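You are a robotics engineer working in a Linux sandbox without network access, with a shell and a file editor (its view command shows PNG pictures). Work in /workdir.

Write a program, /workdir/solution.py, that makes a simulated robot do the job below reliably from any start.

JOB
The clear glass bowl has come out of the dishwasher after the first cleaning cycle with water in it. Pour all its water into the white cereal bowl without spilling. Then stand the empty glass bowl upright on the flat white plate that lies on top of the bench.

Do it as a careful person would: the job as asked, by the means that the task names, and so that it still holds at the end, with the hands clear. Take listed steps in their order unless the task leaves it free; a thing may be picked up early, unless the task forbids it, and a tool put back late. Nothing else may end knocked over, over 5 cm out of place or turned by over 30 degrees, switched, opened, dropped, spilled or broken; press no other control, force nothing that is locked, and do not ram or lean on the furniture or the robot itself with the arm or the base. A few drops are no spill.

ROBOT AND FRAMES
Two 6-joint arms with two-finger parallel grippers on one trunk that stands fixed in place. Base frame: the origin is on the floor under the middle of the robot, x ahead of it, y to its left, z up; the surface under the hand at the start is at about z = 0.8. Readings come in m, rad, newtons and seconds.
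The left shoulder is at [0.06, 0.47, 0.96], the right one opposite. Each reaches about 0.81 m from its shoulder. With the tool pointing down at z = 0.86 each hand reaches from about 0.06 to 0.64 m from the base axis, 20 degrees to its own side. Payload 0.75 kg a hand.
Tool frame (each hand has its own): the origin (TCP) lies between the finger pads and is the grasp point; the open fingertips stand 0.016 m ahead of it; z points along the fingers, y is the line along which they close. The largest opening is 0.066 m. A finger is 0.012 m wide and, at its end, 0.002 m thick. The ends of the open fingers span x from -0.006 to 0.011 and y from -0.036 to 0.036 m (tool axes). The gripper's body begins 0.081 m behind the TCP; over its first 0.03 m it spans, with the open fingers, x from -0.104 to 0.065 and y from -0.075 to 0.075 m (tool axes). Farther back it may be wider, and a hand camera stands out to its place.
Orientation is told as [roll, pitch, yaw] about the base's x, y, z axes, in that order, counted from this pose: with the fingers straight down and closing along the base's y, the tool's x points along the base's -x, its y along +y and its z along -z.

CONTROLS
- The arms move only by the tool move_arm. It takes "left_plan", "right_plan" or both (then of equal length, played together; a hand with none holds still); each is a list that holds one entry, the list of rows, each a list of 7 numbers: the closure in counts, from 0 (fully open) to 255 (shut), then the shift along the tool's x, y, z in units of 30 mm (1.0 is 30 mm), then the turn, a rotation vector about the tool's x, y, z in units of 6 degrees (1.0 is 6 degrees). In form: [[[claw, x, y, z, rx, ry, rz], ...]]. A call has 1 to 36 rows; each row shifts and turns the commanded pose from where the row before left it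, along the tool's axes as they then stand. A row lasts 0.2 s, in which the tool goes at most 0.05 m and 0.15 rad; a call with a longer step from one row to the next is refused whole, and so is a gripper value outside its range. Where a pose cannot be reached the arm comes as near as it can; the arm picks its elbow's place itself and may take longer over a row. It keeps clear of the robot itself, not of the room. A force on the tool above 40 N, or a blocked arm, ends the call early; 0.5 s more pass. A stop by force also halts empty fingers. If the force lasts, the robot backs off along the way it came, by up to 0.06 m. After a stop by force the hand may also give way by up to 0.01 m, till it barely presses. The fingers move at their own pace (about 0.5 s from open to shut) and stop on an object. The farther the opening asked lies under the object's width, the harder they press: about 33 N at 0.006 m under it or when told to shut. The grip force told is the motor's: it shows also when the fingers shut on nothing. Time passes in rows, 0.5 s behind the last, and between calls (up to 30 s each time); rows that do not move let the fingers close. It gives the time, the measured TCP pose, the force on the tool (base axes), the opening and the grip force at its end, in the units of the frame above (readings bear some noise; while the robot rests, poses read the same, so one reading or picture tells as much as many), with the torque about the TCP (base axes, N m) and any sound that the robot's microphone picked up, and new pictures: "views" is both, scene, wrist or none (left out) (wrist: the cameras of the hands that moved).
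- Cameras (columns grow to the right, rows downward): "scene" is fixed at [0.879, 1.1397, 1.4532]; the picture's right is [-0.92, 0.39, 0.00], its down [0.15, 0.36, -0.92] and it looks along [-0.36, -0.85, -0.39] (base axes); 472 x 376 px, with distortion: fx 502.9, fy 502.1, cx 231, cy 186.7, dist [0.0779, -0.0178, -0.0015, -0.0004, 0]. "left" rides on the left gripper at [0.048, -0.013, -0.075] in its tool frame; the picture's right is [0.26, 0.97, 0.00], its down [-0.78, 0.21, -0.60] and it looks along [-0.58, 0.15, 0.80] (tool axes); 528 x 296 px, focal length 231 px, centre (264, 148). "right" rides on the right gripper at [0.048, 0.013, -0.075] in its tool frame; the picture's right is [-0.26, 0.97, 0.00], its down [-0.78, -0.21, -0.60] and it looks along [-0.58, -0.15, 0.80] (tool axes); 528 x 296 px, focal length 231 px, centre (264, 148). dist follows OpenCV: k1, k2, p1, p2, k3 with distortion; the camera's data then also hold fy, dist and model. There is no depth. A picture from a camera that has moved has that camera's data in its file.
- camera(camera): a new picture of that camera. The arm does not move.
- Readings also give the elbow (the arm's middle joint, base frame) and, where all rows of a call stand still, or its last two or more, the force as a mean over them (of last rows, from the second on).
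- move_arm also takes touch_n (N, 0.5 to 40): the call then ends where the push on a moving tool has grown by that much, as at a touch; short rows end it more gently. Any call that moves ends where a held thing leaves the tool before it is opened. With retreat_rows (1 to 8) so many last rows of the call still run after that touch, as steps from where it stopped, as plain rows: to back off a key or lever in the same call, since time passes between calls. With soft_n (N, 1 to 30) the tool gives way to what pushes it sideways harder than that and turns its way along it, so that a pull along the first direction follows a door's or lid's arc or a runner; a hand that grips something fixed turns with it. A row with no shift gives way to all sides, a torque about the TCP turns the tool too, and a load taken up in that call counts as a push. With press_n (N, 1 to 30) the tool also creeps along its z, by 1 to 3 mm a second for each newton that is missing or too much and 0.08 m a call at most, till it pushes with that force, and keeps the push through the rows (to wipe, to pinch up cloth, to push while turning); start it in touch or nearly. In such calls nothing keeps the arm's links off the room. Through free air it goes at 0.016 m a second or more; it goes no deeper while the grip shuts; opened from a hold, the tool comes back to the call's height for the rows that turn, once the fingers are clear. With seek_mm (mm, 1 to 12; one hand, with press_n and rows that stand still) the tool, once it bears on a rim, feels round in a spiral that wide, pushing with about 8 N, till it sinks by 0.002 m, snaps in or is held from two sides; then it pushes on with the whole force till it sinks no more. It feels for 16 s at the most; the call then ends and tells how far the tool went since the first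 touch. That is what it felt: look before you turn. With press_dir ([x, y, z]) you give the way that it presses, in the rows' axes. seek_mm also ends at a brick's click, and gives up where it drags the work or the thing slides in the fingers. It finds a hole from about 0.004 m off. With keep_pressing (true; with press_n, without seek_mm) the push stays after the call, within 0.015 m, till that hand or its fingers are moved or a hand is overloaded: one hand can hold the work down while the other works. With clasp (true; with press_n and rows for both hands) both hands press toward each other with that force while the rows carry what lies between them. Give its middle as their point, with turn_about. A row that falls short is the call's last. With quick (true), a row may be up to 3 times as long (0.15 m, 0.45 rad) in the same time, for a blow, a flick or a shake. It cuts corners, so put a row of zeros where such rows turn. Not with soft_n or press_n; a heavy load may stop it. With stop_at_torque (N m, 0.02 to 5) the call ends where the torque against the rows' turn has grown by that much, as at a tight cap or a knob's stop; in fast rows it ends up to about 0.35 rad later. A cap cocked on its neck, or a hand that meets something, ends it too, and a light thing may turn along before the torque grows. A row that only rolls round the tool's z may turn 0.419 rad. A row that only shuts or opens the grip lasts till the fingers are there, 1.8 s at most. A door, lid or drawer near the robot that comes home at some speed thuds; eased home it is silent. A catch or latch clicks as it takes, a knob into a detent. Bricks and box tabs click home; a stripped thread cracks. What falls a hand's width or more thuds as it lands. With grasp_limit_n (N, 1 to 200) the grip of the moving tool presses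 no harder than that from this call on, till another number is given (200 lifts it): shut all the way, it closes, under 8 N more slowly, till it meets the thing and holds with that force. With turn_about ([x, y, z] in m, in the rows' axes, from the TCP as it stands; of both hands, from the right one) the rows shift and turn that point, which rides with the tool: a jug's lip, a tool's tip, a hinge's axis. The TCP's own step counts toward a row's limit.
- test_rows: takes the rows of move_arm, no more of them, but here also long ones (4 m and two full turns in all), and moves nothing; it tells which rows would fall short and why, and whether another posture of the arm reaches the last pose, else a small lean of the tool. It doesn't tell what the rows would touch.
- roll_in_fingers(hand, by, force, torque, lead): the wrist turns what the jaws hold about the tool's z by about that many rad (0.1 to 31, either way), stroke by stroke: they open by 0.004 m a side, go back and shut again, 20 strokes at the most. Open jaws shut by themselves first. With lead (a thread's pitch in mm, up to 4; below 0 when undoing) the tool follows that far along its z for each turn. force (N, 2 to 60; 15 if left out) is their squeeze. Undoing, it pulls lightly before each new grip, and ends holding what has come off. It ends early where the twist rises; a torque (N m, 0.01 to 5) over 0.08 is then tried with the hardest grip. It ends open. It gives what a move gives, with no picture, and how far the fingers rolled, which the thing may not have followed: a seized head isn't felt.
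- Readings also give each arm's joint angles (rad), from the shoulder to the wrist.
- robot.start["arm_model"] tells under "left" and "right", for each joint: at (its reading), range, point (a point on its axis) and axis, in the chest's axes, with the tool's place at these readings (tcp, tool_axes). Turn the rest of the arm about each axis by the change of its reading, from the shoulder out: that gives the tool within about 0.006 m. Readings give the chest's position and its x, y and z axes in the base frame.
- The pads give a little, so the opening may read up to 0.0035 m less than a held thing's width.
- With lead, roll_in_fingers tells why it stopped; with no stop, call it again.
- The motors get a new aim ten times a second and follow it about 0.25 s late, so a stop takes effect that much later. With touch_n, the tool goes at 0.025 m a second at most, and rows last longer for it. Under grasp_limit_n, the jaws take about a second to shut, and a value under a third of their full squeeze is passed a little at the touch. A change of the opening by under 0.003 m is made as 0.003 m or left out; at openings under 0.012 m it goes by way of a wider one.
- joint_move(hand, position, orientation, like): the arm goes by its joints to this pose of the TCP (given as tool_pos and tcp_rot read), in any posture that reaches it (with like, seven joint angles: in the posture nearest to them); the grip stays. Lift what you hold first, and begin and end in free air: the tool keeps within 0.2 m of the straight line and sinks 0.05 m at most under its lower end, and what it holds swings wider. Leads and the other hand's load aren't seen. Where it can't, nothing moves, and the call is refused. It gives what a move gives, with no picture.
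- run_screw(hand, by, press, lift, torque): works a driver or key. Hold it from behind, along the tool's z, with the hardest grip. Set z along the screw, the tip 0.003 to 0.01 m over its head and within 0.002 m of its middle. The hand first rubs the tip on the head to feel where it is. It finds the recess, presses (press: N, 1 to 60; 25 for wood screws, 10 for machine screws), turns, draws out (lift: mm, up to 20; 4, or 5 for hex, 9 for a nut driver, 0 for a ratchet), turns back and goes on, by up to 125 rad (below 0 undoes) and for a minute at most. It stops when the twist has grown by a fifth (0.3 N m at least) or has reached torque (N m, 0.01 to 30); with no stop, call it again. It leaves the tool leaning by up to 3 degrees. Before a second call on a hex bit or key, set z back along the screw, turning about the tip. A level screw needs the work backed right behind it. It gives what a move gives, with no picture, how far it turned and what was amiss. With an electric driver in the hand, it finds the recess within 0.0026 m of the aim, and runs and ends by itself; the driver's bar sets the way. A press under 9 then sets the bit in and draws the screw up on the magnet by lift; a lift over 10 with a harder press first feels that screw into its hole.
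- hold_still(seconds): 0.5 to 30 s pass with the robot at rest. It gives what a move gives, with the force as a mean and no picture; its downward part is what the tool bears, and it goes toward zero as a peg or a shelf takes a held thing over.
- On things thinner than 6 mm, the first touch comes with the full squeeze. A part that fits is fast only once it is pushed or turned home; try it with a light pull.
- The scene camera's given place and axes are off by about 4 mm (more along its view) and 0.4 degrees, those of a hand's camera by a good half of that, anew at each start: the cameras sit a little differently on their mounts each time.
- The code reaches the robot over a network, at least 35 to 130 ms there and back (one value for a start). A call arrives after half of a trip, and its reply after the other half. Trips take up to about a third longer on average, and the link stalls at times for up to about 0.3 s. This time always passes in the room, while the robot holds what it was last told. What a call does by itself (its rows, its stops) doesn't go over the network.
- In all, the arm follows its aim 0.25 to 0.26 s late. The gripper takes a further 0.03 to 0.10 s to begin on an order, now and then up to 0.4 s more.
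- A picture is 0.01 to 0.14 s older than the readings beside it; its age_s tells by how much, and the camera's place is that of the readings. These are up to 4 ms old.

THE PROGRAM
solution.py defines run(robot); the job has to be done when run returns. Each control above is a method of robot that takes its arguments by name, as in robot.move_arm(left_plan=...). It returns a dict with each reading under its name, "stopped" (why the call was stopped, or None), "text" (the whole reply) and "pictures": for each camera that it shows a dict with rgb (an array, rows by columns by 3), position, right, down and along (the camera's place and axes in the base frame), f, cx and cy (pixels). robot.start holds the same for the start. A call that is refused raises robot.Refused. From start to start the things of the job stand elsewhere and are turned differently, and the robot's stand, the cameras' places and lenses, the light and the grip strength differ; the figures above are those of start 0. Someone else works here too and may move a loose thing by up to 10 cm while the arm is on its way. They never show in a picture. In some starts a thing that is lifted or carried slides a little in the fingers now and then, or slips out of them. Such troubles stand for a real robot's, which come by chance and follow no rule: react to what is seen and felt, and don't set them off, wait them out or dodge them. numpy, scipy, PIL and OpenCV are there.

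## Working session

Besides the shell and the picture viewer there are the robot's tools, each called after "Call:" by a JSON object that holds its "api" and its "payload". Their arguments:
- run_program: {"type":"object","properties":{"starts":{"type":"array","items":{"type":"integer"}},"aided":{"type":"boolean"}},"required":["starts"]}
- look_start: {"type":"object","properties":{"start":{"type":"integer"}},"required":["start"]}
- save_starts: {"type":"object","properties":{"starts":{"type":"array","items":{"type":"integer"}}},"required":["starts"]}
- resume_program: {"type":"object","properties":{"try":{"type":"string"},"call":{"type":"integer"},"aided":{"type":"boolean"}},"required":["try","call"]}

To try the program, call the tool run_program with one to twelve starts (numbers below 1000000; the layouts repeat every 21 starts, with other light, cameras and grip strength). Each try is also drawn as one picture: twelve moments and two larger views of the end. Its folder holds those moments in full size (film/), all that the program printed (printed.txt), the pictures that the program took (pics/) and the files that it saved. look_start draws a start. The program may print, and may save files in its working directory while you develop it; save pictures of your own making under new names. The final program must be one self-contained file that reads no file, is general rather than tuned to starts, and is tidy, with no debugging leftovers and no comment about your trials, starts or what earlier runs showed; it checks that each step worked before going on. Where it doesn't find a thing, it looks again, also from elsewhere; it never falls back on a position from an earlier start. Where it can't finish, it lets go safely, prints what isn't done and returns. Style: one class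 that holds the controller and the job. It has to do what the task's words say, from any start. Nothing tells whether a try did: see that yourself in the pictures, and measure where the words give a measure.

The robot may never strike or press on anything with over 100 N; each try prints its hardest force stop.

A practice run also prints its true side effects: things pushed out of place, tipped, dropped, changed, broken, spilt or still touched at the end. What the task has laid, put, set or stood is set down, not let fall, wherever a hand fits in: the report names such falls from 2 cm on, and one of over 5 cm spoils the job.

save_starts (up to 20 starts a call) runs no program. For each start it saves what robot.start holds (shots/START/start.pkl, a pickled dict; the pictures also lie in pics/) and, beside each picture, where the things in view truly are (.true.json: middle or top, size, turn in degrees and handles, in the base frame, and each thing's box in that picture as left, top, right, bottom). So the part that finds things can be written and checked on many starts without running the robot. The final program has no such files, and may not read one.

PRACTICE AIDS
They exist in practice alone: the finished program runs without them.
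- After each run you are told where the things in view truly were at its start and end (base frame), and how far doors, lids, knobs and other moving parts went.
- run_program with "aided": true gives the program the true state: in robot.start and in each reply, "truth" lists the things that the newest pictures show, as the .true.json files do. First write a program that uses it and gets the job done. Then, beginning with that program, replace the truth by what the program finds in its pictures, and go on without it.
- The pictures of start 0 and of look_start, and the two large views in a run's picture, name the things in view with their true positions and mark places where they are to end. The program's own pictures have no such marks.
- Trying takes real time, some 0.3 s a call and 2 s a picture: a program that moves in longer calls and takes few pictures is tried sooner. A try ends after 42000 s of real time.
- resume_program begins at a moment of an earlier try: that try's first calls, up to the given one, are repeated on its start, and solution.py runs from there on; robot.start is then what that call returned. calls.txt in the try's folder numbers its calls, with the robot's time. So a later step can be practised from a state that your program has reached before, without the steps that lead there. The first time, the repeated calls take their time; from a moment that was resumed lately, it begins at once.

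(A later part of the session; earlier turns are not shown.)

```bash
cd /workdir && cat dev/recorder.py dev/aided.py dev/viz.py dev/data.py dev/t1.py
```

```text
import pickle as _pickle, builtins as _builtins, time as _time, traceback as _traceback
np.set_printoptions(precision=3, suppress=True, linewidth=160)
class _Recorder:
    def __init__(self, robot):
        self._robot = robot; self.start = robot.start; self.Refused = robot.Refused
        self.log = [('start', {}, robot.start)]; self.tag = ''; self.truth = {}
        self.out = open('out.txt', 'w'); self._update(robot.start)
    def _update(self, o):
        for t in o.get('truth') or []: self.truth[t['name']] = t
    def say(self, *a): self.out.write(' '.join(str(x) for x in a) + '\n'); self.out.flush()
    def __getattr__(self, name):
        def call(**k):
            import sys
            f = sys._getframe(1); names = []
            while f and len(names) < 4: names.append(f.f_code.co_name); f = f.f_back
            o = getattr(self._robot, name)(**k); self._update(o)
            self.log.append((name + ':' + (self.tag or '<'.join(names)), k, o))
            extra = [l for l in o.get('text', '').split('\n') if not l.startswith(('left_', 'right_', 'chest', 'time_s', 'left joints', 'right joints', 'taken'))]
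            if extra: self.say('  NOTE', len(self.log) - 1, self.log[-1][0], extra)
            return o
        return call
    def dump(self): _pickle.dump(self.log, open('log.pkl', 'wb'))
def run(robot):
    R=_Recorder(robot); j=Job(R); say=R.say
    NAMES={'glass':'glass bowl','cereal':'used cereal bowl','plate':'side plate'}
    rng=np.random.default_rng(int(abs(robot.start['pictures']['scene']['position'][0])*1e4))
    def see(*names):
        for n in names:
            new=np.array(R.truth[NAMES[n]]['centre'][:2])
            if n in j.at and n!='glass' and np.linalg.norm(new-j.at[n])>.005: say('MOVED',n,j.at[n],new,R.tag,j.state['time_s'])
            j.at[n]=new
    def inhand(h):
        t=R.truth['glass bowl']; p,A=j.pose(h)
        say('GLASS',R.tag,h,'t',j.state['time_s'],t['centre'],'tilt',t.get('tilt'),'tool',(A.T@(np.array(t['centre'])-p)*1000).round(),'w',j.state[h+'_gripper_width'],j.state[h+'_grasp_force'],'err',((p-j.aim[h][0])*1000).round())
        return (A.T@(np.array(t['centre'])-p))[2]
    def look(h,name,dist):
        T=j.foot(j.at[name],PROFILE[name][-1][1])+np.append(rng.normal(0,.008,2),0)
        e=bearing(T-j.shoulder[h]); best=None
        for pitch in (0,10,20,30):
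            p,A=j.view_pose(h,T,about(2,e)@about(1,-np.radians(pitch))@TOOL_DOWN,dist)
            if j.margin(h,p,A)>15: break
        R.tag='look_'+name; j.travel(h,p,A,'wrist')
    def grasp(h,wanted):
        hold=j.hold(h)
        for it in range(3):
            see('glass'); g=j.at['glass']
            yaw,m=j.pick_yaw(h,hold,g,0,True,wanted); say('grasp',h,np.degrees(yaw).round(),m.round())
            P,A=j.tool(hold,j.foot(g),about(2,yaw)); j.claw[h]=OPEN
            R.tag='near'; j.travel(h,*j.view_pose(h,j.foot(g,.079)+np.append(rng.normal(0,.008,2),0),A,.21),'wrist')
            R.tag='pre'; j.follow(h,P-.09*A[:,2]+np.append(rng.normal(0,.004,2),0),A,step=.025,views='wrist')
            see('glass')
            if np.linalg.norm(j.at['glass']-g)<.005: break
            say('MOVED glass',g,j.at['glass'],j.state['time_s'])
        j.claw[h]=AJAR; R.tag='down'
        j.follow(h,P-.07*A[:,2],A); j.follow(h,P,A,step=.012); j.correct(h,P)
        j.claw[h]=SHUT; R.tag='shut'; j.follow(h,*j.aim[h],rest=1,views='wrist'); inhand(h)
        R.tag='lift'; j.follow(h,j.aim[h][0]+.045*UP,A,step=.012,views='wrist'); inhand(h)
        return hold,yaw
    def put(h,hold,yaw,spot,height):
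        yaw1,m=j.pick_yaw(h,hold,spot,height,False,yaw if not height else -np.pi/4*1.0); say('put',h,spot,np.degrees(yaw1).round(),m.round())
        R.tag='carry2'; j.carry(h,hold,j.at['glass'],yaw,spot,yaw1,'both'); inhand(h); see('plate','cereal')
        P,A=j.tool(hold,j.foot(spot,height),about(2,yaw1))
        R.tag='lower'; j.follow(h,P-.01*UP,A,step=.007); inhand(h); say('   F',j.state[h+'_ft_force'])
        j.claw[h]=LOOSE; R.tag='open'; j.follow(h,j.aim[h][0]+.006*UP,A,rest=2); say('   w',j.state[h+'_gripper_width'])
        R.tag='away'; j.follow(h,P-.1*A[:,2]+.01*UP,A,step=.015); inhand(h)
        j.claw[h]=OPEN; R.tag='after'; j.travel(h,*j.view_pose(h,j.foot(spot,.079+height),A,.24),'both'); see('glass')
    def slid(h,z):
        if z>.045: say('ABORT slid'); raise StopIteration
    try:
        see(*NAMES)
        for y in (.1,.3):
            for h in ('left','right'):
                R.tag='scan'; yy=y if h=='left' else .4-y
                T=np.array([.44,yy*SIDE[h],.8]); A=about(2,-.3*SIDE[h])@TOOL_DOWN
                if h=='right' and y==.1 or h=='left' and y==.3: pass
            order=[('right',.3),('left',.1)] if y==.1 else [('left',.3),('right',.1)]
            for h,yy in order:
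                j.travel(h,*j.view_pose(h,np.array([.44,yy*SIDE[h],.8]),about(2,-.3*SIDE[h])@TOOL_DOWN,.45),'wrist')
        see(*NAMES)
        R.tag='park'; j.park('right')
        look('left','cereal',.27); see(*NAMES)
        if j.grip_yaws('left',j.hold('left'),j.at['glass'],0,True)[1].max()<5:
            R.tag='park'; j.park('left')
            hold,yaw=grasp('right',0); put('right',hold,yaw,j.find_spot('right','left',hold),0)
            R.tag='park'; j.park('right')
        h='left'; m,plan=j.plan_pour(h,j.hold(h)); say('pour',m.round(),np.degrees(plan).round())
        hold,yaw=grasp(h,plan[0]+plan[2]); slid(h,inhand(h))
        tilts=np.concatenate([45*ease(10),45+np.arange(1,15)*55/14])
        spots,B=j.pour_path(*plan,tilts); feet=j.glide(spots,B)+SAG*UP
        R.tag='stage'; j.carry(h,hold,j.at['glass'],yaw,spots[0],plan[0]+plan[2],'both'); slid(h,inhand(h)); see('cereal')
        R.tag='tilt'; j.follow(h,*j.tool(hold,feet[1:11],B[1:11]),views='both'); inhand(h); see('cereal')
        R.tag='pour'; j.follow(h,*j.tool(hold,feet[11:],B[11:]),rest=3,views='both'); inhand(h)
        tilts=100-100*ease(18); spots,B=j.pour_path(*plan,tilts); feet=j.glide(spots,B)+SAG*UP
        R.tag='back'; j.follow(h,*j.tool(hold,feet,B),views='wrist'); slid(h,inhand(h))
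        spot=j.find_spot('left','right',hold); j.at['glass']=spots[-1]
        put(h,hold,plan[0]+plan[2],spot,0)
        R.tag='park'; j.park('left')
        h='right'; see('plate'); look(h,'plate',.32); see('plate')
        hold,yaw=grasp(h,0); slid(h,inhand(h)); see('plate')
        put(h,hold,yaw,j.at['plate'],PLATE_WELL)
        R.tag='park'; j.park(h,'scene')
        say('END',R.truth['glass bowl'],R.truth['side plate']['centre'])
    except StopIteration: pass
    finally: R.dump()
import numpy as np, cv2
def project(p,P):
    d=np.asarray(P,float)-p['position']
    z=d@p['along']; x=d@p['right']/z; y=d@p['down']/z
    if 'dist' in p:
        k1,k2,p1,p2,k3=p['dist']; r=x*x+y*y; g=1+k1*r+k2*r*r+k3*r**3
        x,y=x*g+2*p1*x*y+p2*(r+2*x*x), y*g+p1*(r+2*y*y)+2*p2*x*y
    uv=np.stack([p['f']*x+p['cx'],p.get('fy',p['f'])*y+p['cy']],-1)
    uv[z<0.01]=np.nan
    return uv
def circ(c,r,z,n=60):
    a=np.linspace(0,2*np.pi,n,endpoint=False)
    return np.stack([c[0]+r*np.cos(a),c[1]+r*np.sin(a),np.full(n,z)],-1)
def dots(im,uv,k,col):
    for u,v in uv:
        if np.isfinite(u) and abs(u)<5000 and abs(v)<5000: cv2.circle(im,(int(round((u)*k-.5)),int(round((v)*k-.5))),1,col,-1)
def overlay(p,tr,k=2):
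    im=cv2.resize(p['rgb'],None,fx=k,fy=k,interpolation=cv2.INTER_CUBIC)
    for n,t in tr.items():
        if n in('glass bowl','used cereal bowl','side plate'):
            dots(im,project(p,circ(t['centre'],t['size'][0]/2,t['foot_top_z'][1])),k,(255,0,0))
    return im
def grid(ims,n):
    h=max(i.shape[0] for i in ims);w=max(i.shape[1] for i in ims)
    ims=[np.pad(i,((0,h-i.shape[0]),(0,w-i.shape[1]),(0,0))) for i in ims]
    while len(ims)%n: ims.append(np.zeros_like(ims[0]))
    return np.vstack([np.hstack(ims[i:i+n]) for i in range(0,len(ims),n)])
def save(f,im): cv2.imwrite(f,im[:,:,::-1])
import pickle, json, glob, numpy as np, cv2
def load(s):
    st=pickle.load(open(f'/workdir/shots/{s}/start.pkl','rb'))
    tr={}
    for c in ['scene','left','right']:
        for t in json.load(open(f'/workdir/shots/{s}/pics/000_{c}.true.json'))['things']:
            tr.setdefault(t['name'],t)
    return st,tr
from motion import *
from data import load
import time,types
np.set_printoptions(precision=3,suppress=True)
for s in range(21):
    st,tr=load(s); j=Job(types.SimpleNamespace(start=st))
    j.at={k:np.array(tr[n]['centre'][:2]) for k,n in {'glass':'glass bowl','cereal':'used cereal bowl','plate':'side plate'}.items()}
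    t=time.time(); H=j.hold('left'); m,plan=j.plan_pour('left',H)
    y,mg=j.pick_yaw('left',H,j.at['glass'],0,True,plan[0]+plan[2])
    spot=j.find_spot('left','right',H)
    y2,m2=j.pick_yaw('left',H,spot,0,False,plan[0]); y3,m3=j.pick_yaw('right',j.hold('right'),spot,0,True,0); y4,m4=j.pick_yaw('right',j.hold('right'),j.at['plate'],.009,False,-.78)
    print(s,'pour',int(m),np.degrees(plan).round(),j.pour_path(*plan,np.array([0.]))[0][0],'g',int(np.degrees(y)),int(mg),spot,*[(int(np.degrees(a)),int(b)) for a,b in [(y2,m2),(y3,m3),(y4,m4)]],round(time.time()-t,1))
print(j.hold('left'))
```

Call:
{"api": "run_program", "payload": {"starts": [0,1,2,4,5,6], "aided": true}}

```text
start 0: the program ran to its end; ended at 82 s after 38 calls; force stops 0; side effects: none; picture: runs/007_start0/film.png
truly, at the start (base frame, m): glass bowl middle [0.366, 0.075, 0.84], turned 41.0 degrees; used cereal bowl middle [0.498, 0.305, 0.834], turned -93.0 degrees; side plate middle [0.507, -0.241, 0.81], turned -47.0 degrees
truly, at the end (base frame, m): glass bowl middle [0.509, -0.24, 0.846], turned -59.0 degrees; used cereal bowl middle [0.498, 0.305, 0.834], turned -93.0 degrees; side plate middle [0.507, -0.241, 0.81], turned -47.0 degrees; used mug middle [0.4, -0.468, 0.847], turned -90.0 degrees
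truly, parts that move: left bench drawer slides from 0 (shut) to 420 (open) mm: 0 at the start, 0 to 0 on the way, 0 at the end; spray bottle trigger turns from 0 (shut) to 20 (open) degrees: -0 at the start, -0 to -0 on the way, -0 at the end; kitchen scale tare button slides from 0 (shut) to 2 (open) mm: -0 at the start, -0 to -0 on the way, -0 at the end

start 1: the program ran to its end; ended at 78 s after 37 calls; force stops 0; side effects: none; picture: runs/007_start1/film.png
truly, at the start (base frame, m): glass bowl middle [0.372, -0.08, 0.84], turned 175.0 degrees; used cereal bowl middle [0.351, 0.141, 0.834], turned 162.0 degrees; side plate middle [0.394, -0.338, 0.81], turned 50.0 degrees; used mug middle [0.4, -0.568, 0.847], turned -90.0 degrees
truly, at the end (base frame, m): glass bowl middle [0.395, -0.336, 0.846], turned 145.0 degrees; used cereal bowl middle [0.351, 0.141, 0.834], turned 162.0 degrees; side plate middle [0.394, -0.338, 0.81], turned 50.0 degrees; used mug middle [0.4, -0.568, 0.847], turned -90.0 degrees
truly, parts that move: left bench drawer slides from 0 (shut) to 420 (open) mm: 0 at the start, 0 to 0 on the way, 0 at the end; right bench drawer slides from 0 (shut) to 420 (open) mm: 0 at the start, 0 to 0 on the way, 0 at the end; kitchen scale tare button slides from 0 (shut) to 2 (open) mm: -0 at the start, -0 to -0 on the way, -0 at the end

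start 2: the program ran to its end; ended at 79 s after 37 calls; force stops 0; side effects: none; picture: runs/007_start2/film.png
truly, at the start (base frame, m): glass bowl middle [0.368, 0.112, 0.84], turned 35.0 degrees; used cereal bowl middle [0.335, 0.342, 0.834], turned -108.0 degrees; side plate middle [0.434, -0.139, 0.81], turned -108.0 degrees; used mug middle [0.35, -0.518, 0.847], turned -90.0 degrees; measuring cup middle [0.574, 0.507, 0.828], turned -125.0 degrees
truly, at the end (base frame, m): glass bowl middle [0.434, -0.141, 0.846], turned -43.0 degrees; used cereal bowl middle [0.335, 0.342, 0.834], turned -108.0 degrees; side plate middle [0.434, -0.139, 0.81], turned -108.0 degrees; used mug middle [0.35, -0.518, 0.847], turned -90.0 degrees
truly, parts that move: left bench drawer slides from 0 (shut) to 420 (open) mm: 0 at the start, 0 to 0 on the way, 0 at the end; kitchen scale tare button slides from 0 (shut) to 2 (open) mm: -0 at the start, -0 to -0 on the way, -0 at the end

start 4: the program ran to its end; ended at 80 s after 37 calls; force stops 0; side effects: none; picture: runs/007_start4/film.png
truly, at the start (base frame, m): glass bowl middle [0.305, -0.104, 0.84], turned -164.0 degrees; used cereal bowl middle [0.399, 0.121, 0.834], turned -96.0 degrees; side plate middle [0.365, -0.358, 0.81], turned -57.0 degrees; measuring cup middle [0.574, 0.457, 0.828], turned -125.0 degrees; used mug middle [0.35, -0.568, 0.847], turned -90.0 degrees
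truly, at the end (base frame, m): glass bowl middle [0.378, -0.358, 0.846], turned 138.0 degrees; used cereal bowl middle [0.399, 0.121, 0.834], turned -96.0 degrees; side plate middle [0.365, -0.358, 0.81], turned -57.0 degrees; used mug middle [0.35, -0.568, 0.847], turned -90.0 degrees
truly, parts that move: right bench drawer slides from 0 (shut) to 420 (open) mm: 0 at the start, 0 to 0 on the way, 0 at the end; left bench drawer slides from 0 (shut) to 420 (open) mm: 0 at the start, 0 to 0 on the way, 0 at the end; kitchen scale tare button slides from 0 (shut) to 2 (open) mm: -0 at the start, -0 to -0 on the way, -0 at the end

start 5: the program ran to its end; ended at 79 s after 38 calls; force stops 0; side effects: none; picture: runs/007_start5/film.png
truly, at the start (base frame, m): glass bowl middle [0.467, -0.023, 0.84], turned 180.0 degrees; used cereal bowl middle [0.373, 0.294, 0.834], turned -143.0 degrees; side plate middle [0.427, -0.266, 0.81], turned 19.0 degrees
truly, at the end (base frame, m): glass bowl middle [0.432, -0.274, 0.846], turned 161.0 degrees; used cereal bowl middle [0.373, 0.294, 0.834], turned -143.0 degrees; side plate middle [0.427, -0.266, 0.81], turned 19.0 degrees; used mug middle [0.35, -0.518, 0.847], turned -90.0 degrees
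truly, parts that move: kitchen scale tare button slides from 0 (shut) to 2 (open) mm: -0 at the start, -0 to -0 on the way, -0 at the end

start 6: the program ran to its end; ended at 77 s after 37 calls; force stops 0; side effects: none; picture: runs/007_start6/film.png
truly, at the start (base frame, m): glass bowl middle [0.43, -0.017, 0.84], turned 76.0 degrees; used cereal bowl middle [0.463, 0.199, 0.834], turned 28.0 degrees; side plate middle [0.482, -0.268, 0.81], turned -158.0 degrees
truly, at the end (base frame, m): glass bowl middle [0.487, -0.268, 0.846], turned 22.0 degrees; used cereal bowl middle [0.463, 0.199, 0.834], turned 28.0 degrees; side plate middle [0.482, -0.268, 0.81], turned -158.0 degrees; used mug middle [0.45, -0.518, 0.847], turned -90.0 degrees
truly, parts that move: left bench drawer slides from 0 (shut) to 420 (open) mm: 0 at the start, 0 to 0 on the way, 0 at the end; right bench drawer slides from 0 (shut) to 420 (open) mm: 0 at the start, 0 to 0 on the way, 0 at the end
```

```bash
cd /workdir && for s in 0 1 2 4 5 6; do echo "== $s"; cat runs/007_start$s/out.txt | cut -c1-220; done; du -sh runs/007_start0
```

```text
== 0
pour 28.0 [69. 84. -0.]
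grasp left 45.0 27.0
GLASS shut left t 21.5 [0.37, 0.083, 0.842] tilt 2 tool [ 2. 69. 20.] w 0.0051 33.3 err [-1. -0. -2.]
GLASS lift left t 22.9 [0.368, 0.088, 0.864] tilt 3 tool [ 3. 69. 20.] w 0.0051 32.5 err [ -3.   5. -27.]
GLASS lift left t 22.9 [0.368, 0.088, 0.864] tilt 3 tool [ 3. 69. 20.] w 0.0051 32.5 err [ -3.   5. -27.]
GLASS stage left t 24.8 [0.438, 0.149, 0.88] tilt 3 tool [ 0. 69. 25.] w 0.0054 33.7 err [-1.  0. -5.]
GLASS tilt left t 27.4 [0.476, 0.215, 0.935] tilt 42 tool [ 0. 66. 25.] w 0.0051 33.5 err [  3.  -1. -23.]
GLASS pour left t 31.4 [0.495, 0.277, 0.989] tilt 98 tool [ 0. 60. 26.] w 0.0051 32.8 err [ 0.  0. -2.]
GLASS back left t 36.6 [0.439, 0.148, 0.883] tilt 3 tool [-0. 69. 24.] w 0.0051 33.1 err [-0. -1. -2.]
put left [ 0.506 -0.   ] -2.0 25.0
GLASS carry2 left t 40.1 [0.512, 0.009, 0.874] tilt 2 tool [ 6. 65. 29.] w 0.0051 33.2 err [-2.  2. -5.]
GLASS lower left t 42.3 [0.515, 0.004, 0.841] tilt 2 tool [ 8. 65. 28.] w 0.0051 32.7 err [ 1. -4. 15.]
   F [1.6, -6.4, 13.6]
   w 0.0371
GLASS away left t 45.7 [0.516, 0.003, 0.84] tilt 0 tool [ -2.  76. 108.] w 0.0371 0.1 err [  0.   2. -26.]
grasp right 16.0 25.0
MOVED glass [0.516 0.003] [0.461 0.034] 59.5
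grasp right 6.0 25.0
GLASS shut right t 67.4 [0.465, 0.035, 0.841] tilt 1 tool [ -0. -63.  19.] w 0.0035 33.0 err [-2.  0.  2.]
GLASS lift right t 68.8 [0.462, 0.028, 0.848] tilt 3 tool [  0. -63.  20.] w 0.0035 33.4 err [ -5.  -7. -34.]
GLASS lift right t 68.8 [0.462, 0.028, 0.848] tilt 3 tool [  0. -63.  20.] w 0.0035 33.4 err [ -5.  -7. -34.]
put right [ 0.507 -0.241] -48.0 43.0
GLASS carry2 right t 72.4 [0.506, -0.242, 0.884] tilt 2 tool [ -1. -63.  18.] w 0.0035 32.9 err [ -4.  -0. -18.]
GLASS lower right t 74.8 [0.508, -0.24, 0.847] tilt 1 tool [ -1. -63.  18.] w 0.0035 32.9 err [-2.  2.  4.]
   F [1.5, 1.8, 3.5]
   w 0.0378
GLASS away right t 78.2 [0.509, -0.24, 0.846] tilt 0 tool [ -8. -60. 117.] w 0.0378 0.1 err [ -2.  -3. -17.]
END {'name': 'glass bowl', 'centre': [0.509, -0.24, 0.846], 'size': [0.16, 0.156, 0.079], 'yaw': -59.0, 'tilt': 0, 'foot_top_z': [0.806, 0.886]} [0.507, -0.241, 0.81]
== 1
pour 28.0 [41. 56. -0.]
grasp left -8.0 26.0
GLASS shut left t 21.4 [0.377, -0.071, 0.843] tilt 6 tool [16. 58. 22.] w 0.0046 33.0 err [-0. -5.  9.]
GLASS lift left t 22.8 [0.372, -0.06, 0.847] tilt 6 tool [14. 57. 24.] w 0.004 33.2 err [ -4.   6. -28.]
GLASS lift left t 22.8 [0.372, -0.06, 0.847] tilt 6 tool [14. 57. 24.] w 0.004 33.2 err [ -4.   6. -28.]
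GLASS stage left t 25.5 [0.207, 0.033, 0.897] tilt 5 tool [16. 56. 25.] w 0.004 33.2 err [  0.  -1. -20.]
GLASS tilt left t 28.1 [0.28, 0.069, 0.961] tilt 49 tool [ 5. 50. 10.] w 0.004 33.5 err [  0.  -0. -17.]
GLASS pour left t 32.2 [0.357, 0.129, 1.018] tilt 104 tool [-13.  38.  -2.] w 0.004 33.2 err [-2.  1.  1.]
GLASS back left t 37.4 [0.206, 0.036, 0.915] tilt 5 tool [16. 57. 25.] w 0.004 32.9 err [-1.  2. -0.]
put left [ 0.371 -0.08 ] -8.0 26.0
GLASS carry2 left t 40.1 [0.37, -0.065, 0.88] tilt 7 tool [14. 57. 23.] w 0.004 32.9 err [-2.  1. -2.]
GLASS lower left t 42.4 [0.373, -0.068, 0.843] tilt 6 tool [17. 58. 23.] w 0.004 33.3 err [-0. -4. 15.]
   F [2.3, -8.4, 9.5]
   w 0.038
GLASS away left t 45.9 [0.371, -0.07, 0.84] tilt 0 tool [  3.  63. 109.] w 0.038 0.1 err [  1.   3. -22.]
grasp right -0.0 45.0
GLASS shut right t 63.4 [0.372, -0.07, 0.841] tilt 1 tool [ -1. -60.  19.] w 0.0036 32.2 err [2. 1. 4.]
GLASS lift right t 64.8 [0.369, -0.077, 0.859] tilt 3 tool [ -1. -60.  20.] w 0.0036 33.3 err [ -2.  -6. -21.]
GLASS lift right t 64.8 [0.369, -0.077, 0.859] tilt 3 tool [ -1. -60.  20.] w 0.0036 33.3 err [ -2.  -6. -21.]
put right [ 0.394 -0.338] -46.0 44.0
GLASS carry2 right t 68.3 [0.393, -0.336, 0.891] tilt 2 tool [  1. -60.  21.] w 0.0036 33.4 err [-1.  3. -8.]
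GLASS lower right t 70.7 [0.394, -0.336, 0.846] tilt 0 tool [  1. -59.  21.] w 0.0036 32.8 err [1. 3. 7.]
   F [-1.3, 2.3, 13.4]
   w 0.0376
GLASS away right t 74.2 [0.395, -0.336, 0.846] tilt 0 tool [ -6. -56. 124.] w 0.0376 0.1 err [ -1.  -1. -10.]
END {'name': 'glass bowl', 'centre': [0.395, -0.336, 0.846], 'size': [0.16, 0.156, 0.079], 'yaw': 145.0, 'tilt': 0, 'foot_top_z': [0.806, 0.886]} [0.394, -0.338, 0.81]
== 2
pour 29.0 [95. 95. -0.]
grasp left 56.0 27.0
GLASS shut left t 21.6 [0.359, 0.122, 0.842] tilt 4 tool [11. 63. 15.] w 0.0042 30.8 err [-1. -2.  2.]
GLASS lift left t 23.1 [0.356, 0.128, 0.86] tilt 5 tool [11. 63. 15.] w 0.0042 30.8 err [ -4.   4. -28.]
GLASS lift left t 23.1 [0.356, 0.128, 0.86] tilt 5 tool [11. 63. 15.] w 0.0042 30.8 err [ -4.   4. -28.]
GLASS stage left t 25.3 [0.339, 0.164, 0.887] tilt 5 tool [10. 62. 14.] w 0.0042 31.3 err [-2. -1. -6.]
GLASS tilt left t 27.9 [0.331, 0.249, 0.957] tilt 40 tool [11. 62. 15.] w 0.0042 30.7 err [ -0.  -0. -12.]
GLASS pour left t 31.9 [0.324, 0.32, 0.992] tilt 96 tool [11. 60. 18.] w 0.0042 31.1 err [-2. -1.  0.]
GLASS back left t 37.3 [0.34, 0.167, 0.89] tilt 4 tool [10. 63. 14.] w 0.0042 31.4 err [-0.  2. -2.]
put left [0.375 0.1  ] 48.0 30.0
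GLASS carry2 left t 40.0 [0.367, 0.112, 0.872] tilt 4 tool [11. 63. 15.] w 0.0042 31.4 err [ -0.   3. -22.]
GLASS lower left t 42.3 [0.368, 0.106, 0.842] tilt 4 tool [12. 62. 15.] w 0.0042 31.0 err [ 1. -3.  5.]
   F [3.1, -8.6, 8.6]
   w 0.0371
GLASS away left t 45.8 [0.371, 0.107, 0.84] tilt 0 tool [  3.  62. 113.] w 0.0371 0.1 err [ -1.   1. -21.]
grasp right 32.0 26.0
GLASS shut right t 63.5 [0.375, 0.108, 0.841] tilt 1 tool [  2. -62.  19.] w 0.0035 30.5 err [ 0. -4. -8.]
GLASS lift right t 65.2 [0.373, 0.101, 0.85] tilt 2 tool [  3. -62.  19.] w 0.0035 30.9 err [ -2. -10. -41.]
GLASS lift right t 65.2 [0.373, 0.101, 0.85] tilt 2 tool [  3. -62.  19.] w 0.0035 30.9 err [ -2. -10. -41.]
put right [ 0.434 -0.139] -48.0 32.0
GLASS carry2 right t 69.0 [0.429, -0.143, 0.879] tilt 2 tool [  4. -59.  18.] w 0.0035 31.0 err [ -1.  -2. -23.]
GLASS lower right t 71.4 [0.431, -0.14, 0.848] tilt 3 tool [  4. -59.  18.] w 0.0038 31.0 err [1. 1. 6.]
   F [-1.0, 2.9, 10.5]
   w 0.0374
GLASS away right t 74.8 [0.434, -0.141, 0.846] tilt 0 tool [ -4. -58. 112.] w 0.0374 0.2 err [  1.  -3. -24.]
END {'name': 'glass bowl', 'centre': [0.434, -0.141, 0.846], 'size': [0.16, 0.156, 0.079], 'yaw': -43.0, 'tilt': 0, 'foot_top_z': [0.806, 0.886]} [0.434, -0.139, 0.81]
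== 4
pour 34.0 [34. 64. -0.]
grasp left -14.0 34.0
GLASS shut left t 22.8 [0.304, -0.106, 0.841] tilt 2 tool [-3. 57. 18.] w 0.0053 32.9 err [ 4.  4. -6.]
GLASS lift left t 24.2 [0.301, -0.102, 0.853] tilt 4 tool [-4. 57. 18.] w 0.0053 33.1 err [  1.   9. -37.]
GLASS lift left t 24.2 [0.301, -0.102, 0.853] tilt 4 tool [-4. 57. 18.] w 0.0053 33.1 err [  1.   9. -37.]
GLASS stage left t 26.8 [0.245, 0.022, 0.856] tilt 4 tool [ 2. 52. 20.] w 0.0053 33.0 err [ -1.   3. -29.]
GLASS tilt left t 29.4 [0.333, 0.047, 0.94] tilt 44 tool [-1. 55. 19.] w 0.0052 32.8 err [  2.  -1. -28.]
GLASS pour left t 33.4 [0.395, 0.102, 0.973] tilt 98 tool [-4. 59. 16.] w 0.0052 32.9 err [  2.  -2. -20.]
GLASS back left t 39.0 [0.246, 0.02, 0.879] tilt 2 tool [ 2. 52. 20.] w 0.0052 33.6 err [ 1.  1. -5.]
put left [ 0.385 -0.1  ] -23.0 30.0
GLASS carry2 left t 42.3 [0.381, -0.099, 0.877] tilt 2 tool [-4. 60. 17.] w 0.0052 33.3 err [ -2.   4. -11.]
GLASS lower left t 44.5 [0.384, -0.105, 0.841] tilt 3 tool [-4. 60. 17.] w 0.0052 33.2 err [ 1. -2.  7.]
   F [0.4, -5.7, 12.4]
   w 0.0372
GLASS away left t 47.9 [0.386, -0.105, 0.84] tilt 0 tool [-12.  71. 100.] w 0.0372 0.1 err [  2.   4. -31.]
grasp right 3.0 39.0
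GLASS shut right t 66.0 [0.392, -0.099, 0.842] tilt 4 tool [ -6. -66.  19.] w 0.0055 33.5 err [1. 1. 1.]
GLASS lift right t 67.5 [0.388, -0.108, 0.864] tilt 5 tool [ -4. -66.  19.] w 0.0055 32.6 err [ -3.  -7. -20.]
GLASS lift right t 67.5 [0.388, -0.108, 0.864] tilt 5 tool [ -4. -66.  19.] w 0.0055 32.6 err [ -3.  -7. -20.]
put right [ 0.365 -0.358] -47.0 41.0
GLASS carry2 right t 70.8 [0.375, -0.355, 0.9] tilt 4 tool [ -8. -67.  16.] w 0.0055 32.8 err [ 0.  2. -6.]
GLASS lower right t 73.2 [0.376, -0.355, 0.849] tilt 4 tool [ -8. -67.  17.] w 0.0055 33.6 err [1. 2. 4.]
   F [1.3, 3.7, 4.9]
   w 0.0374
GLASS away right t 76.6 [0.378, -0.358, 0.846] tilt 0 tool [-13. -64. 126.] w 0.0374 0.2 err [  0.  -2. -10.]
END {'name': 'glass bowl', 'centre': [0.378, -0.358, 0.846], 'size': [0.16, 0.156, 0.079], 'yaw': 138.0, 'tilt': 0, 'foot_top_z': [0.806, 0.886]} [0.365, -0.358, 0.81]
== 5
pour 27.0 [81. 81. -0.]
grasp left -5.0 30.0
GLASS shut left t 21.3 [0.471, -0.024, 0.84] tilt 1 tool [ 0. 64. 19.] w 0.0044 22.4 err [-3. -2.  5.]
GLASS lift left t 22.7 [0.469, -0.016, 0.85] tilt 3 tool [ 0. 63. 19.] w 0.0044 23.0 err [ -4.   6. -28.]
GLASS lift left t 22.7 [0.469, -0.016, 0.85] tilt 3 tool [ 0. 63. 19.] w 0.0044 23.0 err [ -4.   6. -28.]
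GLASS stage left t 26.7 [0.347, 0.121, 0.872] tilt 4 tool [-5. 65. 15.] w 0.0044 23.0 err [ -3.   0. -22.]
GLASS tilt left t 29.2 [0.361, 0.205, 0.952] tilt 42 tool [-3. 65. 16.] w 0.0044 22.8 err [  2.   0. -14.]
GLASS pour left t 33.2 [0.367, 0.275, 0.99] tilt 97 tool [ 2. 61. 17.] w 0.004 23.3 err [-1.  0. -1.]
GLASS back left t 38.4 [0.352, 0.121, 0.891] tilt 5 tool [-8. 65. 17.] w 0.004 23.0 err [-1. -0.  1.]
put left [0.393 0.06 ] 32.0 35.0
GLASS carry2 left t 41.1 [0.396, 0.061, 0.868] tilt 3 tool [-4. 66. 19.] w 0.004 22.9 err [ -4.   1. -21.]
GLASS lower left t 43.3 [0.399, 0.056, 0.843] tilt 5 tool [-4. 66. 18.] w 0.004 22.9 err [-1. -4.  8.]
   F [1.1, -6.4, 7.2]
   w 0.038
GLASS away left t 46.7 [0.402, 0.055, 0.84] tilt 0 tool [-14.  67. 112.] w 0.038 0.0 err [ -0.   1. -21.]
grasp right 4.0 31.0
GLASS shut right t 64.0 [0.409, 0.053, 0.842] tilt 3 tool [  7. -63.  24.] w 0.006 22.3 err [-1.  1.  5.]
GLASS lift right t 65.3 [0.407, 0.044, 0.849] tilt 4 tool [  9. -63.  28.] w 0.006 22.8 err [ -4.  -5. -27.]
GLASS lift right t 65.3 [0.407, 0.044, 0.849] tilt 4 tool [  9. -63.  28.] w 0.006 22.8 err [ -4.  -5. -27.]
put right [ 0.427 -0.266] -46.0 49.0
GLASS carry2 right t 69.3 [0.427, -0.275, 0.88] tilt 2 tool [  6. -67.  29.] w 0.0058 23.0 err [ -3.   2. -13.]
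GLASS lower right t 71.7 [0.432, -0.274, 0.846] tilt 0 tool [  9. -68.  27.] w 0.0056 23.2 err [ 3.  5. 10.]
   F [2.1, 4.0, 11.3]
   w 0.0376
GLASS away right t 75.0 [0.432, -0.274, 0.846] tilt 0 tool [ -5. -66. 123.] w 0.0376 0.1 err [ -1.  -4. -13.]
END {'name': 'glass bowl', 'centre': [0.432, -0.274, 0.846], 'size': [0.16, 0.156, 0.079], 'yaw': 161.0, 'tilt': 0, 'foot_top_z': [0.806, 0.886]} [0.427, -0.266, 0.81]
== 6
pour 34.0 [46. 76. -0.]
grasp left 7.0 29.0
GLASS shut left t 20.6 [0.438, -0.01, 0.841] tilt 3 tool [ 8. 67. 21.] w 0.0058 32.8 err [-0. -3.  6.]
GLASS lift left t 22.0 [0.433, -0.003, 0.852] tilt 3 tool [ 7. 67. 21.] w 0.0058 33.3 err [ -5.   4. -26.]
GLASS lift left t 22.0 [0.433, -0.003, 0.852] tilt 3 tool [ 7. 67. 21.] w 0.0058 33.3 err [ -5.   4. -26.]
GLASS stage left t 24.2 [0.345, 0.08, 0.869] tilt 1 tool [ 2. 71. 19.] w 0.0058 33.0 err [ -1.   1. -23.]
GLASS tilt left t 26.9 [0.418, 0.122, 0.945] tilt 45 tool [-0. 66. 14.] w 0.0058 33.0 err [  1.  -2. -22.]
GLASS pour left t 30.8 [0.462, 0.179, 0.981] tilt 101 tool [-3. 56. 15.] w 0.0058 33.1 err [  3.  -1. -15.]
GLASS back left t 36.4 [0.345, 0.08, 0.896] tilt 2 tool [ 4. 72. 17.] w 0.0054 32.9 err [ 1. -1.  4.]
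put left [ 0.47 -0.02] -5.0 34.0
GLASS carry2 left t 39.0 [0.472, -0.009, 0.884] tilt 2 tool [10. 64. 20.] w 0.0054 33.1 err [-4.  2. -3.]
GLASS lower left t 41.2 [0.476, -0.013, 0.84] tilt 1 tool [11. 65. 21.] w 0.0047 32.6 err [-0. -3.  8.]
   F [1.9, -5.5, 6.8]
   w 0.0378
GLASS away left t 44.5 [0.475, -0.012, 0.84] tilt 0 tool [  3.  70. 108.] w 0.0378 0.1 err [  1.   2. -24.]
grasp right 3.0 47.0
GLASS shut right t 62.3 [0.48, -0.012, 0.841] tilt 1 tool [  2. -63.  21.] w 0.0032 32.9 err [-2.  2.  3.]
GLASS lift right t 63.7 [0.476, -0.018, 0.849] tilt 4 tool [  2. -62.  23.] w 0.0032 32.7 err [ -6.  -4. -31.]
GLASS lift right t 63.7 [0.476, -0.018, 0.849] tilt 4 tool [  2. -62.  23.] w 0.0032 32.7 err [ -6.  -4. -31.]
put right [ 0.482 -0.268] -42.0 50.0
GLASS carry2 right t 67.1 [0.483, -0.268, 0.878] tilt 2 tool [  0. -63.  27.] w 0.0036 33.5 err [ -3.   4. -16.]
GLASS lower right t 69.4 [0.486, -0.268, 0.846] tilt 0 tool [  1. -64.  25.] w 0.0036 33.2 err [ 1.  5. 10.]
   F [1.5, 3.2, 12.1]
   w 0.0374
GLASS away right t 72.8 [0.487, -0.268, 0.846] tilt 0 tool [ -9. -64. 119.] w 0.0374 0.0 err [ -1.  -1. -16.]
END {'name': 'glass bowl', 'centre': [0.487, -0.268, 0.846], 'size': [0.16, 0.156, 0.079], 'yaw': 22.0, 'tilt': 0, 'foot_top_z': [0.806, 0.886]} [0.482, -0.268, 0.81]
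28M	runs/007_start0
```

View /workdir/runs/007_start4/film.png

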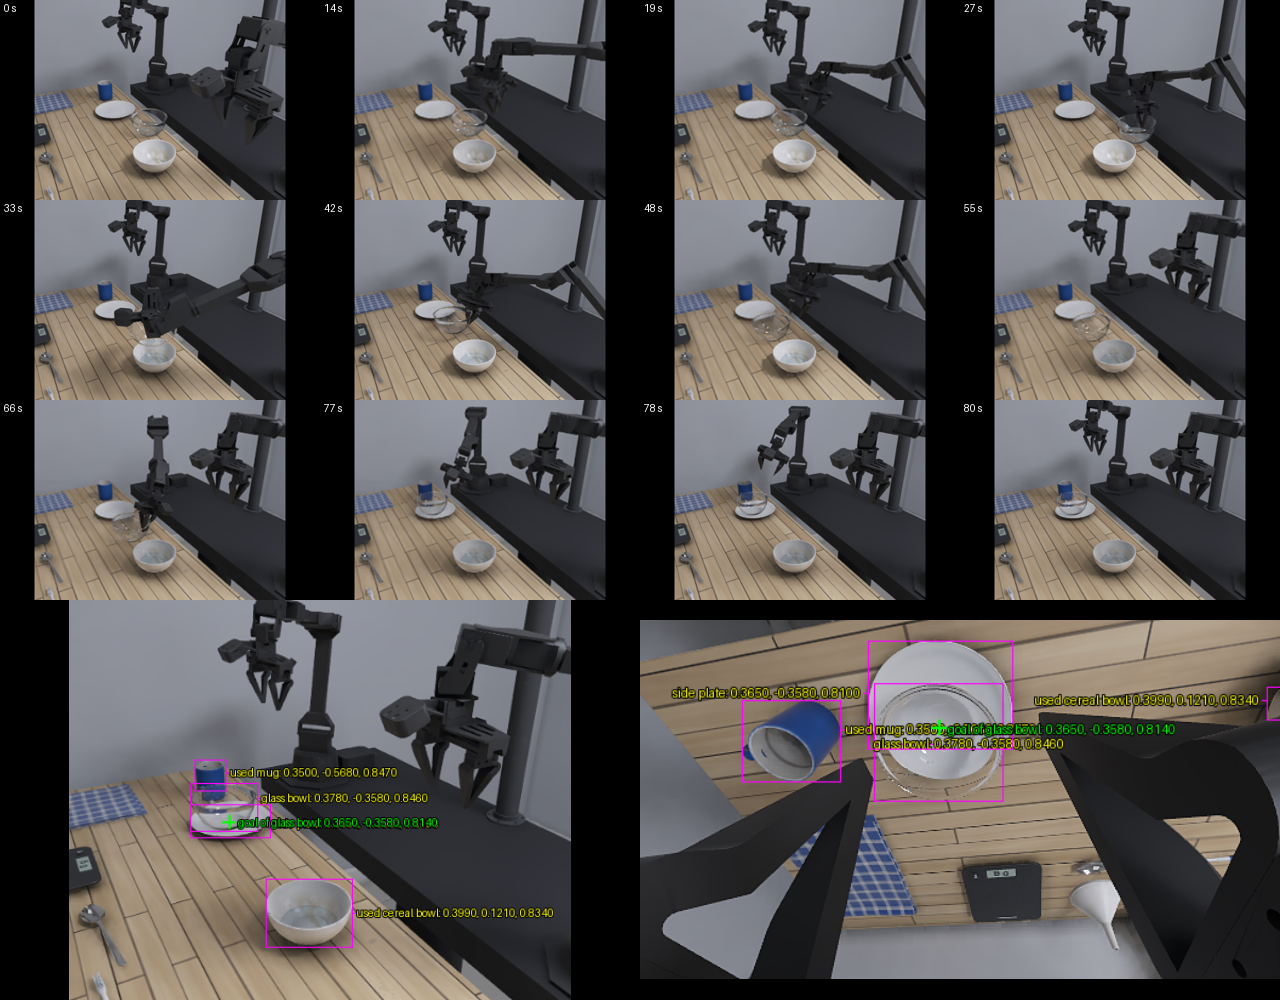

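Call:
{"api": "run_program", "payload": {"starts": [3,7,8,9,10,12,13,14,16,18,20,11], "aided": true}}

```text
start 3: the program ran to its end; ended at 79 s after 39 calls; force stops 0; side effects: none; picture: runs/008_start3/film.png
truly, at the start (base frame, m): glass bowl middle [0.48, 0.085, 0.84], turned -90.0 degrees; used cereal bowl middle [0.444, 0.328, 0.834], turned 97.0 degrees; side plate middle [0.493, -0.17, 0.81], turned 109.0 degrees
truly, at the end (base frame, m): glass bowl middle [0.483, -0.172, 0.846], turned -166.0 degrees; used cereal bowl middle [0.444, 0.328, 0.834], turned 97.0 degrees; side plate middle [0.493, -0.17, 0.81], turned 109.0 degrees; used mug middle [0.4, -0.518, 0.847], turned -90.0 degrees
truly, parts that move: left bench drawer slides from 0 (shut) to 420 (open) mm: 0 at the start, 0 to 0 on the way, 0 at the end; right bench drawer slides from 0 (shut) to 420 (open) mm: 0 at the start, 0 to 0 on the way, 0 at the end; kitchen scale tare button slides from 0 (shut) to 2 (open) mm: -0 at the start, -0 to -0 on the way, -0 at the end

start 7: the program ran to its end; ended at 25 s after 13 calls; force stops 0; side effects: glass bowl is still touched; picture: runs/008_start7/film.png
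truly, at the start (base frame, m): glass bowl middle [0.566, 0.076, 0.84], turned 95.0 degrees; used cereal bowl middle [0.444, 0.294, 0.834], turned -100.0 degrees; side plate middle [0.473, -0.204, 0.81], turned -81.0 degrees
truly, at the end (base frame, m): glass bowl middle [0.4, 0.136, 0.844], turned 165.0 degrees; used cereal bowl middle [0.444, 0.294, 0.834], turned -100.0 degrees; side plate middle [0.473, -0.204, 0.81], turned -81.0 degrees; left bench drawer middle [0.541, 0.282, 0.674], slid to 0.0 (shut 0.0, open 0.42); used mug middle [0.45, -0.518, 0.847], turned -90.0 degrees
truly, parts that move: left bench drawer slides from 0 (shut) to 420 (open) mm: 0 at the start, 0 to 0 on the way, 0 at the end

start 8: the program ran to its end; ended at 83 s after 40 calls; force stops 0; side effects: none; picture: runs/008_start8/film.png
truly, at the start (base frame, m): glass bowl middle [0.446, 0.052, 0.84], turned 141.0 degrees; used cereal bowl middle [0.432, 0.318, 0.834], turned 126.0 degrees; side plate middle [0.451, -0.278, 0.81], turned -156.0 degrees
truly, at the end (base frame, m): glass bowl middle [0.454, -0.277, 0.846], turned 72.0 degrees; used cereal bowl middle [0.432, 0.318, 0.834], turned 126.0 degrees; side plate middle [0.451, -0.278, 0.81], turned -156.0 degrees; used mug middle [0.4, -0.518, 0.847], turned -90.0 degrees
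truly, parts that move: left bench drawer slides from 0 (shut) to 420 (open) mm: 0 at the start, 0 to 0 on the way, 0 at the end

start 9: the program ran to its end; ended at 83 s after 41 calls; force stops 0; side effects: none; picture: runs/008_start9/film.png
truly, at the start (base frame, m): glass bowl middle [0.43, 0.031, 0.84], turned -90.0 degrees; used cereal bowl middle [0.459, 0.235, 0.834], turned -136.0 degrees; side plate middle [0.405, -0.268, 0.81], turned -180.0 degrees; used mug middle [0.35, -0.468, 0.847], turned -90.0 degrees
truly, at the end (base frame, m): glass bowl middle [0.404, -0.265, 0.846], turned -155.0 degrees; used cereal bowl middle [0.459, 0.235, 0.834], turned -136.0 degrees; side plate middle [0.405, -0.268, 0.81], turned -180.0 degrees; used mug middle [0.35, -0.468, 0.847], turned -90.0 degrees
truly, parts that move: left bench drawer slides from 0 (shut) to 420 (open) mm: 0 at the start, 0 to 0 on the way, 0 at the end; right bench drawer slides from 0 (shut) to 420 (open) mm: 0 at the start, 0 to 0 on the way, 0 at the end; kitchen scale tare button slides from 0 (shut) to 2 (open) mm: -0 at the start, -0 to -0 on the way, -0 at the end

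start 10: the program ran to its end; ended at 79 s after 37 calls; force stops 0; side effects: none; picture: runs/008_start10/film.png
truly, at the start (base frame, m): glass bowl middle [0.333, -0.092, 0.84], turned -90.0 degrees; used cereal bowl middle [0.37, 0.148, 0.834], turned -124.0 degrees; side plate middle [0.457, -0.321, 0.81], turned 165.0 degrees; used mug middle [0.35, -0.568, 0.847], turned -90.0 degrees
truly, at the end (base frame, m): glass bowl middle [0.454, -0.328, 0.846], turned -167.0 degrees; used cereal bowl middle [0.37, 0.148, 0.834], turned -124.0 degrees; side plate middle [0.457, -0.321, 0.81], turned 165.0 degrees; used mug middle [0.35, -0.568, 0.847], turned -90.0 degrees
truly, parts that move: right bench drawer slides from 0 (shut) to 420 (open) mm: 0 at the start, 0 to 0 on the way, 0 at the end; left bench drawer slides from 0 (shut) to 420 (open) mm: 0 at the start, 0 to 0 on the way, 0 at the end; kitchen scale tare button slides from 0 (shut) to 2 (open) mm: -0 at the start, -0 to -0 on the way, -0 at the end

start 12: the program ran to its end; ended at 76 s after 37 calls; force stops 0; side effects: none; picture: runs/008_start12/film.png
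truly, at the start (base frame, m): glass bowl middle [0.342, -0.05, 0.84], turned -90.0 degrees; used cereal bowl middle [0.401, 0.143, 0.834], turned -73.0 degrees; side plate middle [0.478, -0.288, 0.81], turned 80.0 degrees
truly, at the end (base frame, m): glass bowl middle [0.476, -0.292, 0.846], turned -149.0 degrees; used cereal bowl middle [0.401, 0.143, 0.834], turned -73.0 degrees; side plate middle [0.478, -0.288, 0.81], turned 80.0 degrees; used mug middle [0.35, -0.518, 0.847], turned -90.0 degrees
truly, parts that move: right bench drawer slides from 0 (shut) to 420 (open) mm: 0 at the start, 0 to 0 on the way, 0 at the end; left bench drawer slides from 0 (shut) to 420 (open) mm: 0 at the start, 0 to 0 on the way, 0 at the end; kitchen scale tare button slides from 0 (shut) to 2 (open) mm: -0 at the start, -0 to -0 on the way, -0 at the end

start 13: the program ran to its end; ended at 77 s after 37 calls; force stops 0; side effects: none; picture: runs/008_start13/film.png
truly, at the start (base frame, m): glass bowl middle [0.486, 0.07, 0.84], turned 157.0 degrees; used cereal bowl middle [0.466, 0.298, 0.834], turned 174.0 degrees; side plate middle [0.429, -0.297, 0.81], turned -143.0 degrees
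truly, at the end (base frame, m): glass bowl middle [0.443, -0.293, 0.846], turned 104.0 degrees; used cereal bowl middle [0.466, 0.298, 0.834], turned 174.0 degrees; side plate middle [0.429, -0.297, 0.81], turned -143.0 degrees; used mug middle [0.4, -0.518, 0.847], turned -90.0 degrees

start 14: the program ran to its end; ended at 85 s after 41 calls; force stops 0; side effects: none; picture: runs/008_start14/film.png
truly, at the start (base frame, m): glass bowl middle [0.53, 0.134, 0.84], turned -90.0 degrees; used cereal bowl middle [0.443, 0.384, 0.834], turned -5.0 degrees; side plate middle [0.533, -0.148, 0.81], turned -9.0 degrees; used mug middle [0.45, -0.518, 0.847], turned -90.0 degrees
truly, at the end (base frame, m): glass bowl middle [0.532, -0.154, 0.846], turned -155.0 degrees; used cereal bowl middle [0.443, 0.384, 0.834], turned -5.0 degrees; side plate middle [0.533, -0.156, 0.81], turned -9.0 degrees; used mug middle [0.45, -0.518, 0.847], turned -90.0 degrees
truly, parts that move: left bench drawer slides from 0 (shut) to 420 (open) mm: 0 at the start, 0 to 0 on the way, 0 at the end; right bench drawer slides from 0 (shut) to 420 (open) mm: 0 at the start, 0 to 0 on the way, 0 at the end; kitchen scale tare button slides from 0 (shut) to 2 (open) mm: -0 at the start, -0 to -0 on the way, -0 at the end

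start 16: the program ran to its end; ended at 76 s after 37 calls; force stops 0; side effects: none; picture: runs/008_start16/film.png
truly, at the start (base frame, m): glass bowl middle [0.479, 0.038, 0.84], turned -177.0 degrees; used cereal bowl middle [0.482, 0.239, 0.834], turned 60.0 degrees; side plate middle [0.505, -0.2, 0.81], turned 114.0 degrees
truly, at the end (base frame, m): glass bowl middle [0.507, -0.198, 0.846], turned 124.0 degrees; used cereal bowl middle [0.482, 0.239, 0.834], turned 60.0 degrees; side plate middle [0.505, -0.2, 0.81], turned 114.0 degrees; used mug middle [0.4, -0.518, 0.847], turned -90.0 degrees
truly, parts that move: left bench drawer slides from 0 (shut) to 420 (open) mm: 0 at the start, 0 to 0 on the way, 0 at the end; kitchen scale tare button slides from 0 (shut) to 2 (open) mm: -0 at the start, -0 to -0 on the way, -0 at the end

start 18: the program ran to its end; ended at 85 s after 41 calls; force stops 0; side effects: none; picture: runs/008_start18/film.png
truly, at the start (base frame, m): glass bowl middle [0.412, -0.026, 0.84], turned 149.0 degrees; used cereal bowl middle [0.391, 0.194, 0.834], turned -70.0 degrees; side plate middle [0.447, -0.346, 0.81], turned -118.0 degrees
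truly, at the end (base frame, m): glass bowl middle [0.454, -0.344, 0.846], turned 95.0 degrees; used cereal bowl middle [0.391, 0.194, 0.834], turned -70.0 degrees; side plate middle [0.447, -0.346, 0.81], turned -118.0 degrees; used mug middle [0.4, -0.568, 0.847], turned -90.0 degrees
truly, parts that move: left bench drawer slides from 0 (shut) to 420 (open) mm: 0 at the start, 0 to 0 on the way, 0 at the end; right bench drawer slides from 0 (shut) to 420 (open) mm: 0 at the start, 0 to 0 on the way, 0 at the end; kitchen scale tare button slides from 0 (shut) to 2 (open) mm: -0 at the start, -0 to -0 on the way, -0 at the end

start 20: the program ran to its end; ended at 109 s after 53 calls; force stops 1, the hardest at 40 N; side effects: spilled 28 ml or g; used bowl was pushed out of place; something was spilt; picture: runs/008_start20/film.png
truly, at the start (base frame, m): glass bowl middle [0.43, -0.177, 0.84], turned -90.0 degrees; used cereal bowl middle [0.316, 0.045, 0.834], turned -105.0 degrees; side plate middle [0.462, -0.384, 0.81], turned -4.0 degrees; measuring cup middle [0.574, 0.457, 0.828], turned -125.0 degrees; used mug middle [0.35, -0.568, 0.847], turned -90.0 degrees
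truly, at the end (base frame, m): glass bowl middle [0.435, -0.394, 0.846], turned -103.0 degrees; used cereal bowl middle [0.353, 0.094, 0.834], turned -154.0 degrees; side plate middle [0.462, -0.384, 0.81], turned -4.0 degrees
truly, parts that move: kitchen scale tare button slides from 0 (shut) to 2 (open) mm: -0 at the start, -0 to -0 on the way, -0 at the end; spray bottle trigger turns from 0 (shut) to 20 (open) degrees: -0 at the start, -0 to -0 on the way, -0 at the end; right bench drawer slides from 0 (shut) to 420 (open) mm: 0 at the start, 0 to 0 on the way, 0 at the end

start 11: the program ran to its end; ended at 113 s after 53 calls; force stops 1, the hardest at 40 N; side effects: none; picture: runs/008_start11/film.png
truly, at the start (base frame, m): glass bowl middle [0.579, 0.0, 0.84], turned -90.0 degrees; used cereal bowl middle [0.489, 0.191, 0.834], turned 2.0 degrees; side plate middle [0.527, -0.243, 0.81], turned 88.0 degrees; used mug middle [0.4, -0.468, 0.847], turned -90.0 degrees
truly, at the end (base frame, m): glass bowl middle [0.528, -0.24, 0.846], turned -128.0 degrees; used cereal bowl middle [0.489, 0.191, 0.834], turned 2.0 degrees; side plate middle [0.527, -0.243, 0.81], turned 88.0 degrees; used mug middle [0.4, -0.468, 0.847], turned -90.0 degrees
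truly, parts that move: left bench drawer slides from 0 (shut) to 420 (open) mm: 0 at the start, 0 to 0 on the way, 0 at the end; kitchen scale tare button slides from 0 (shut) to 2 (open) mm: -0 at the start, -0 to -0 on the way, -0 at the end
```

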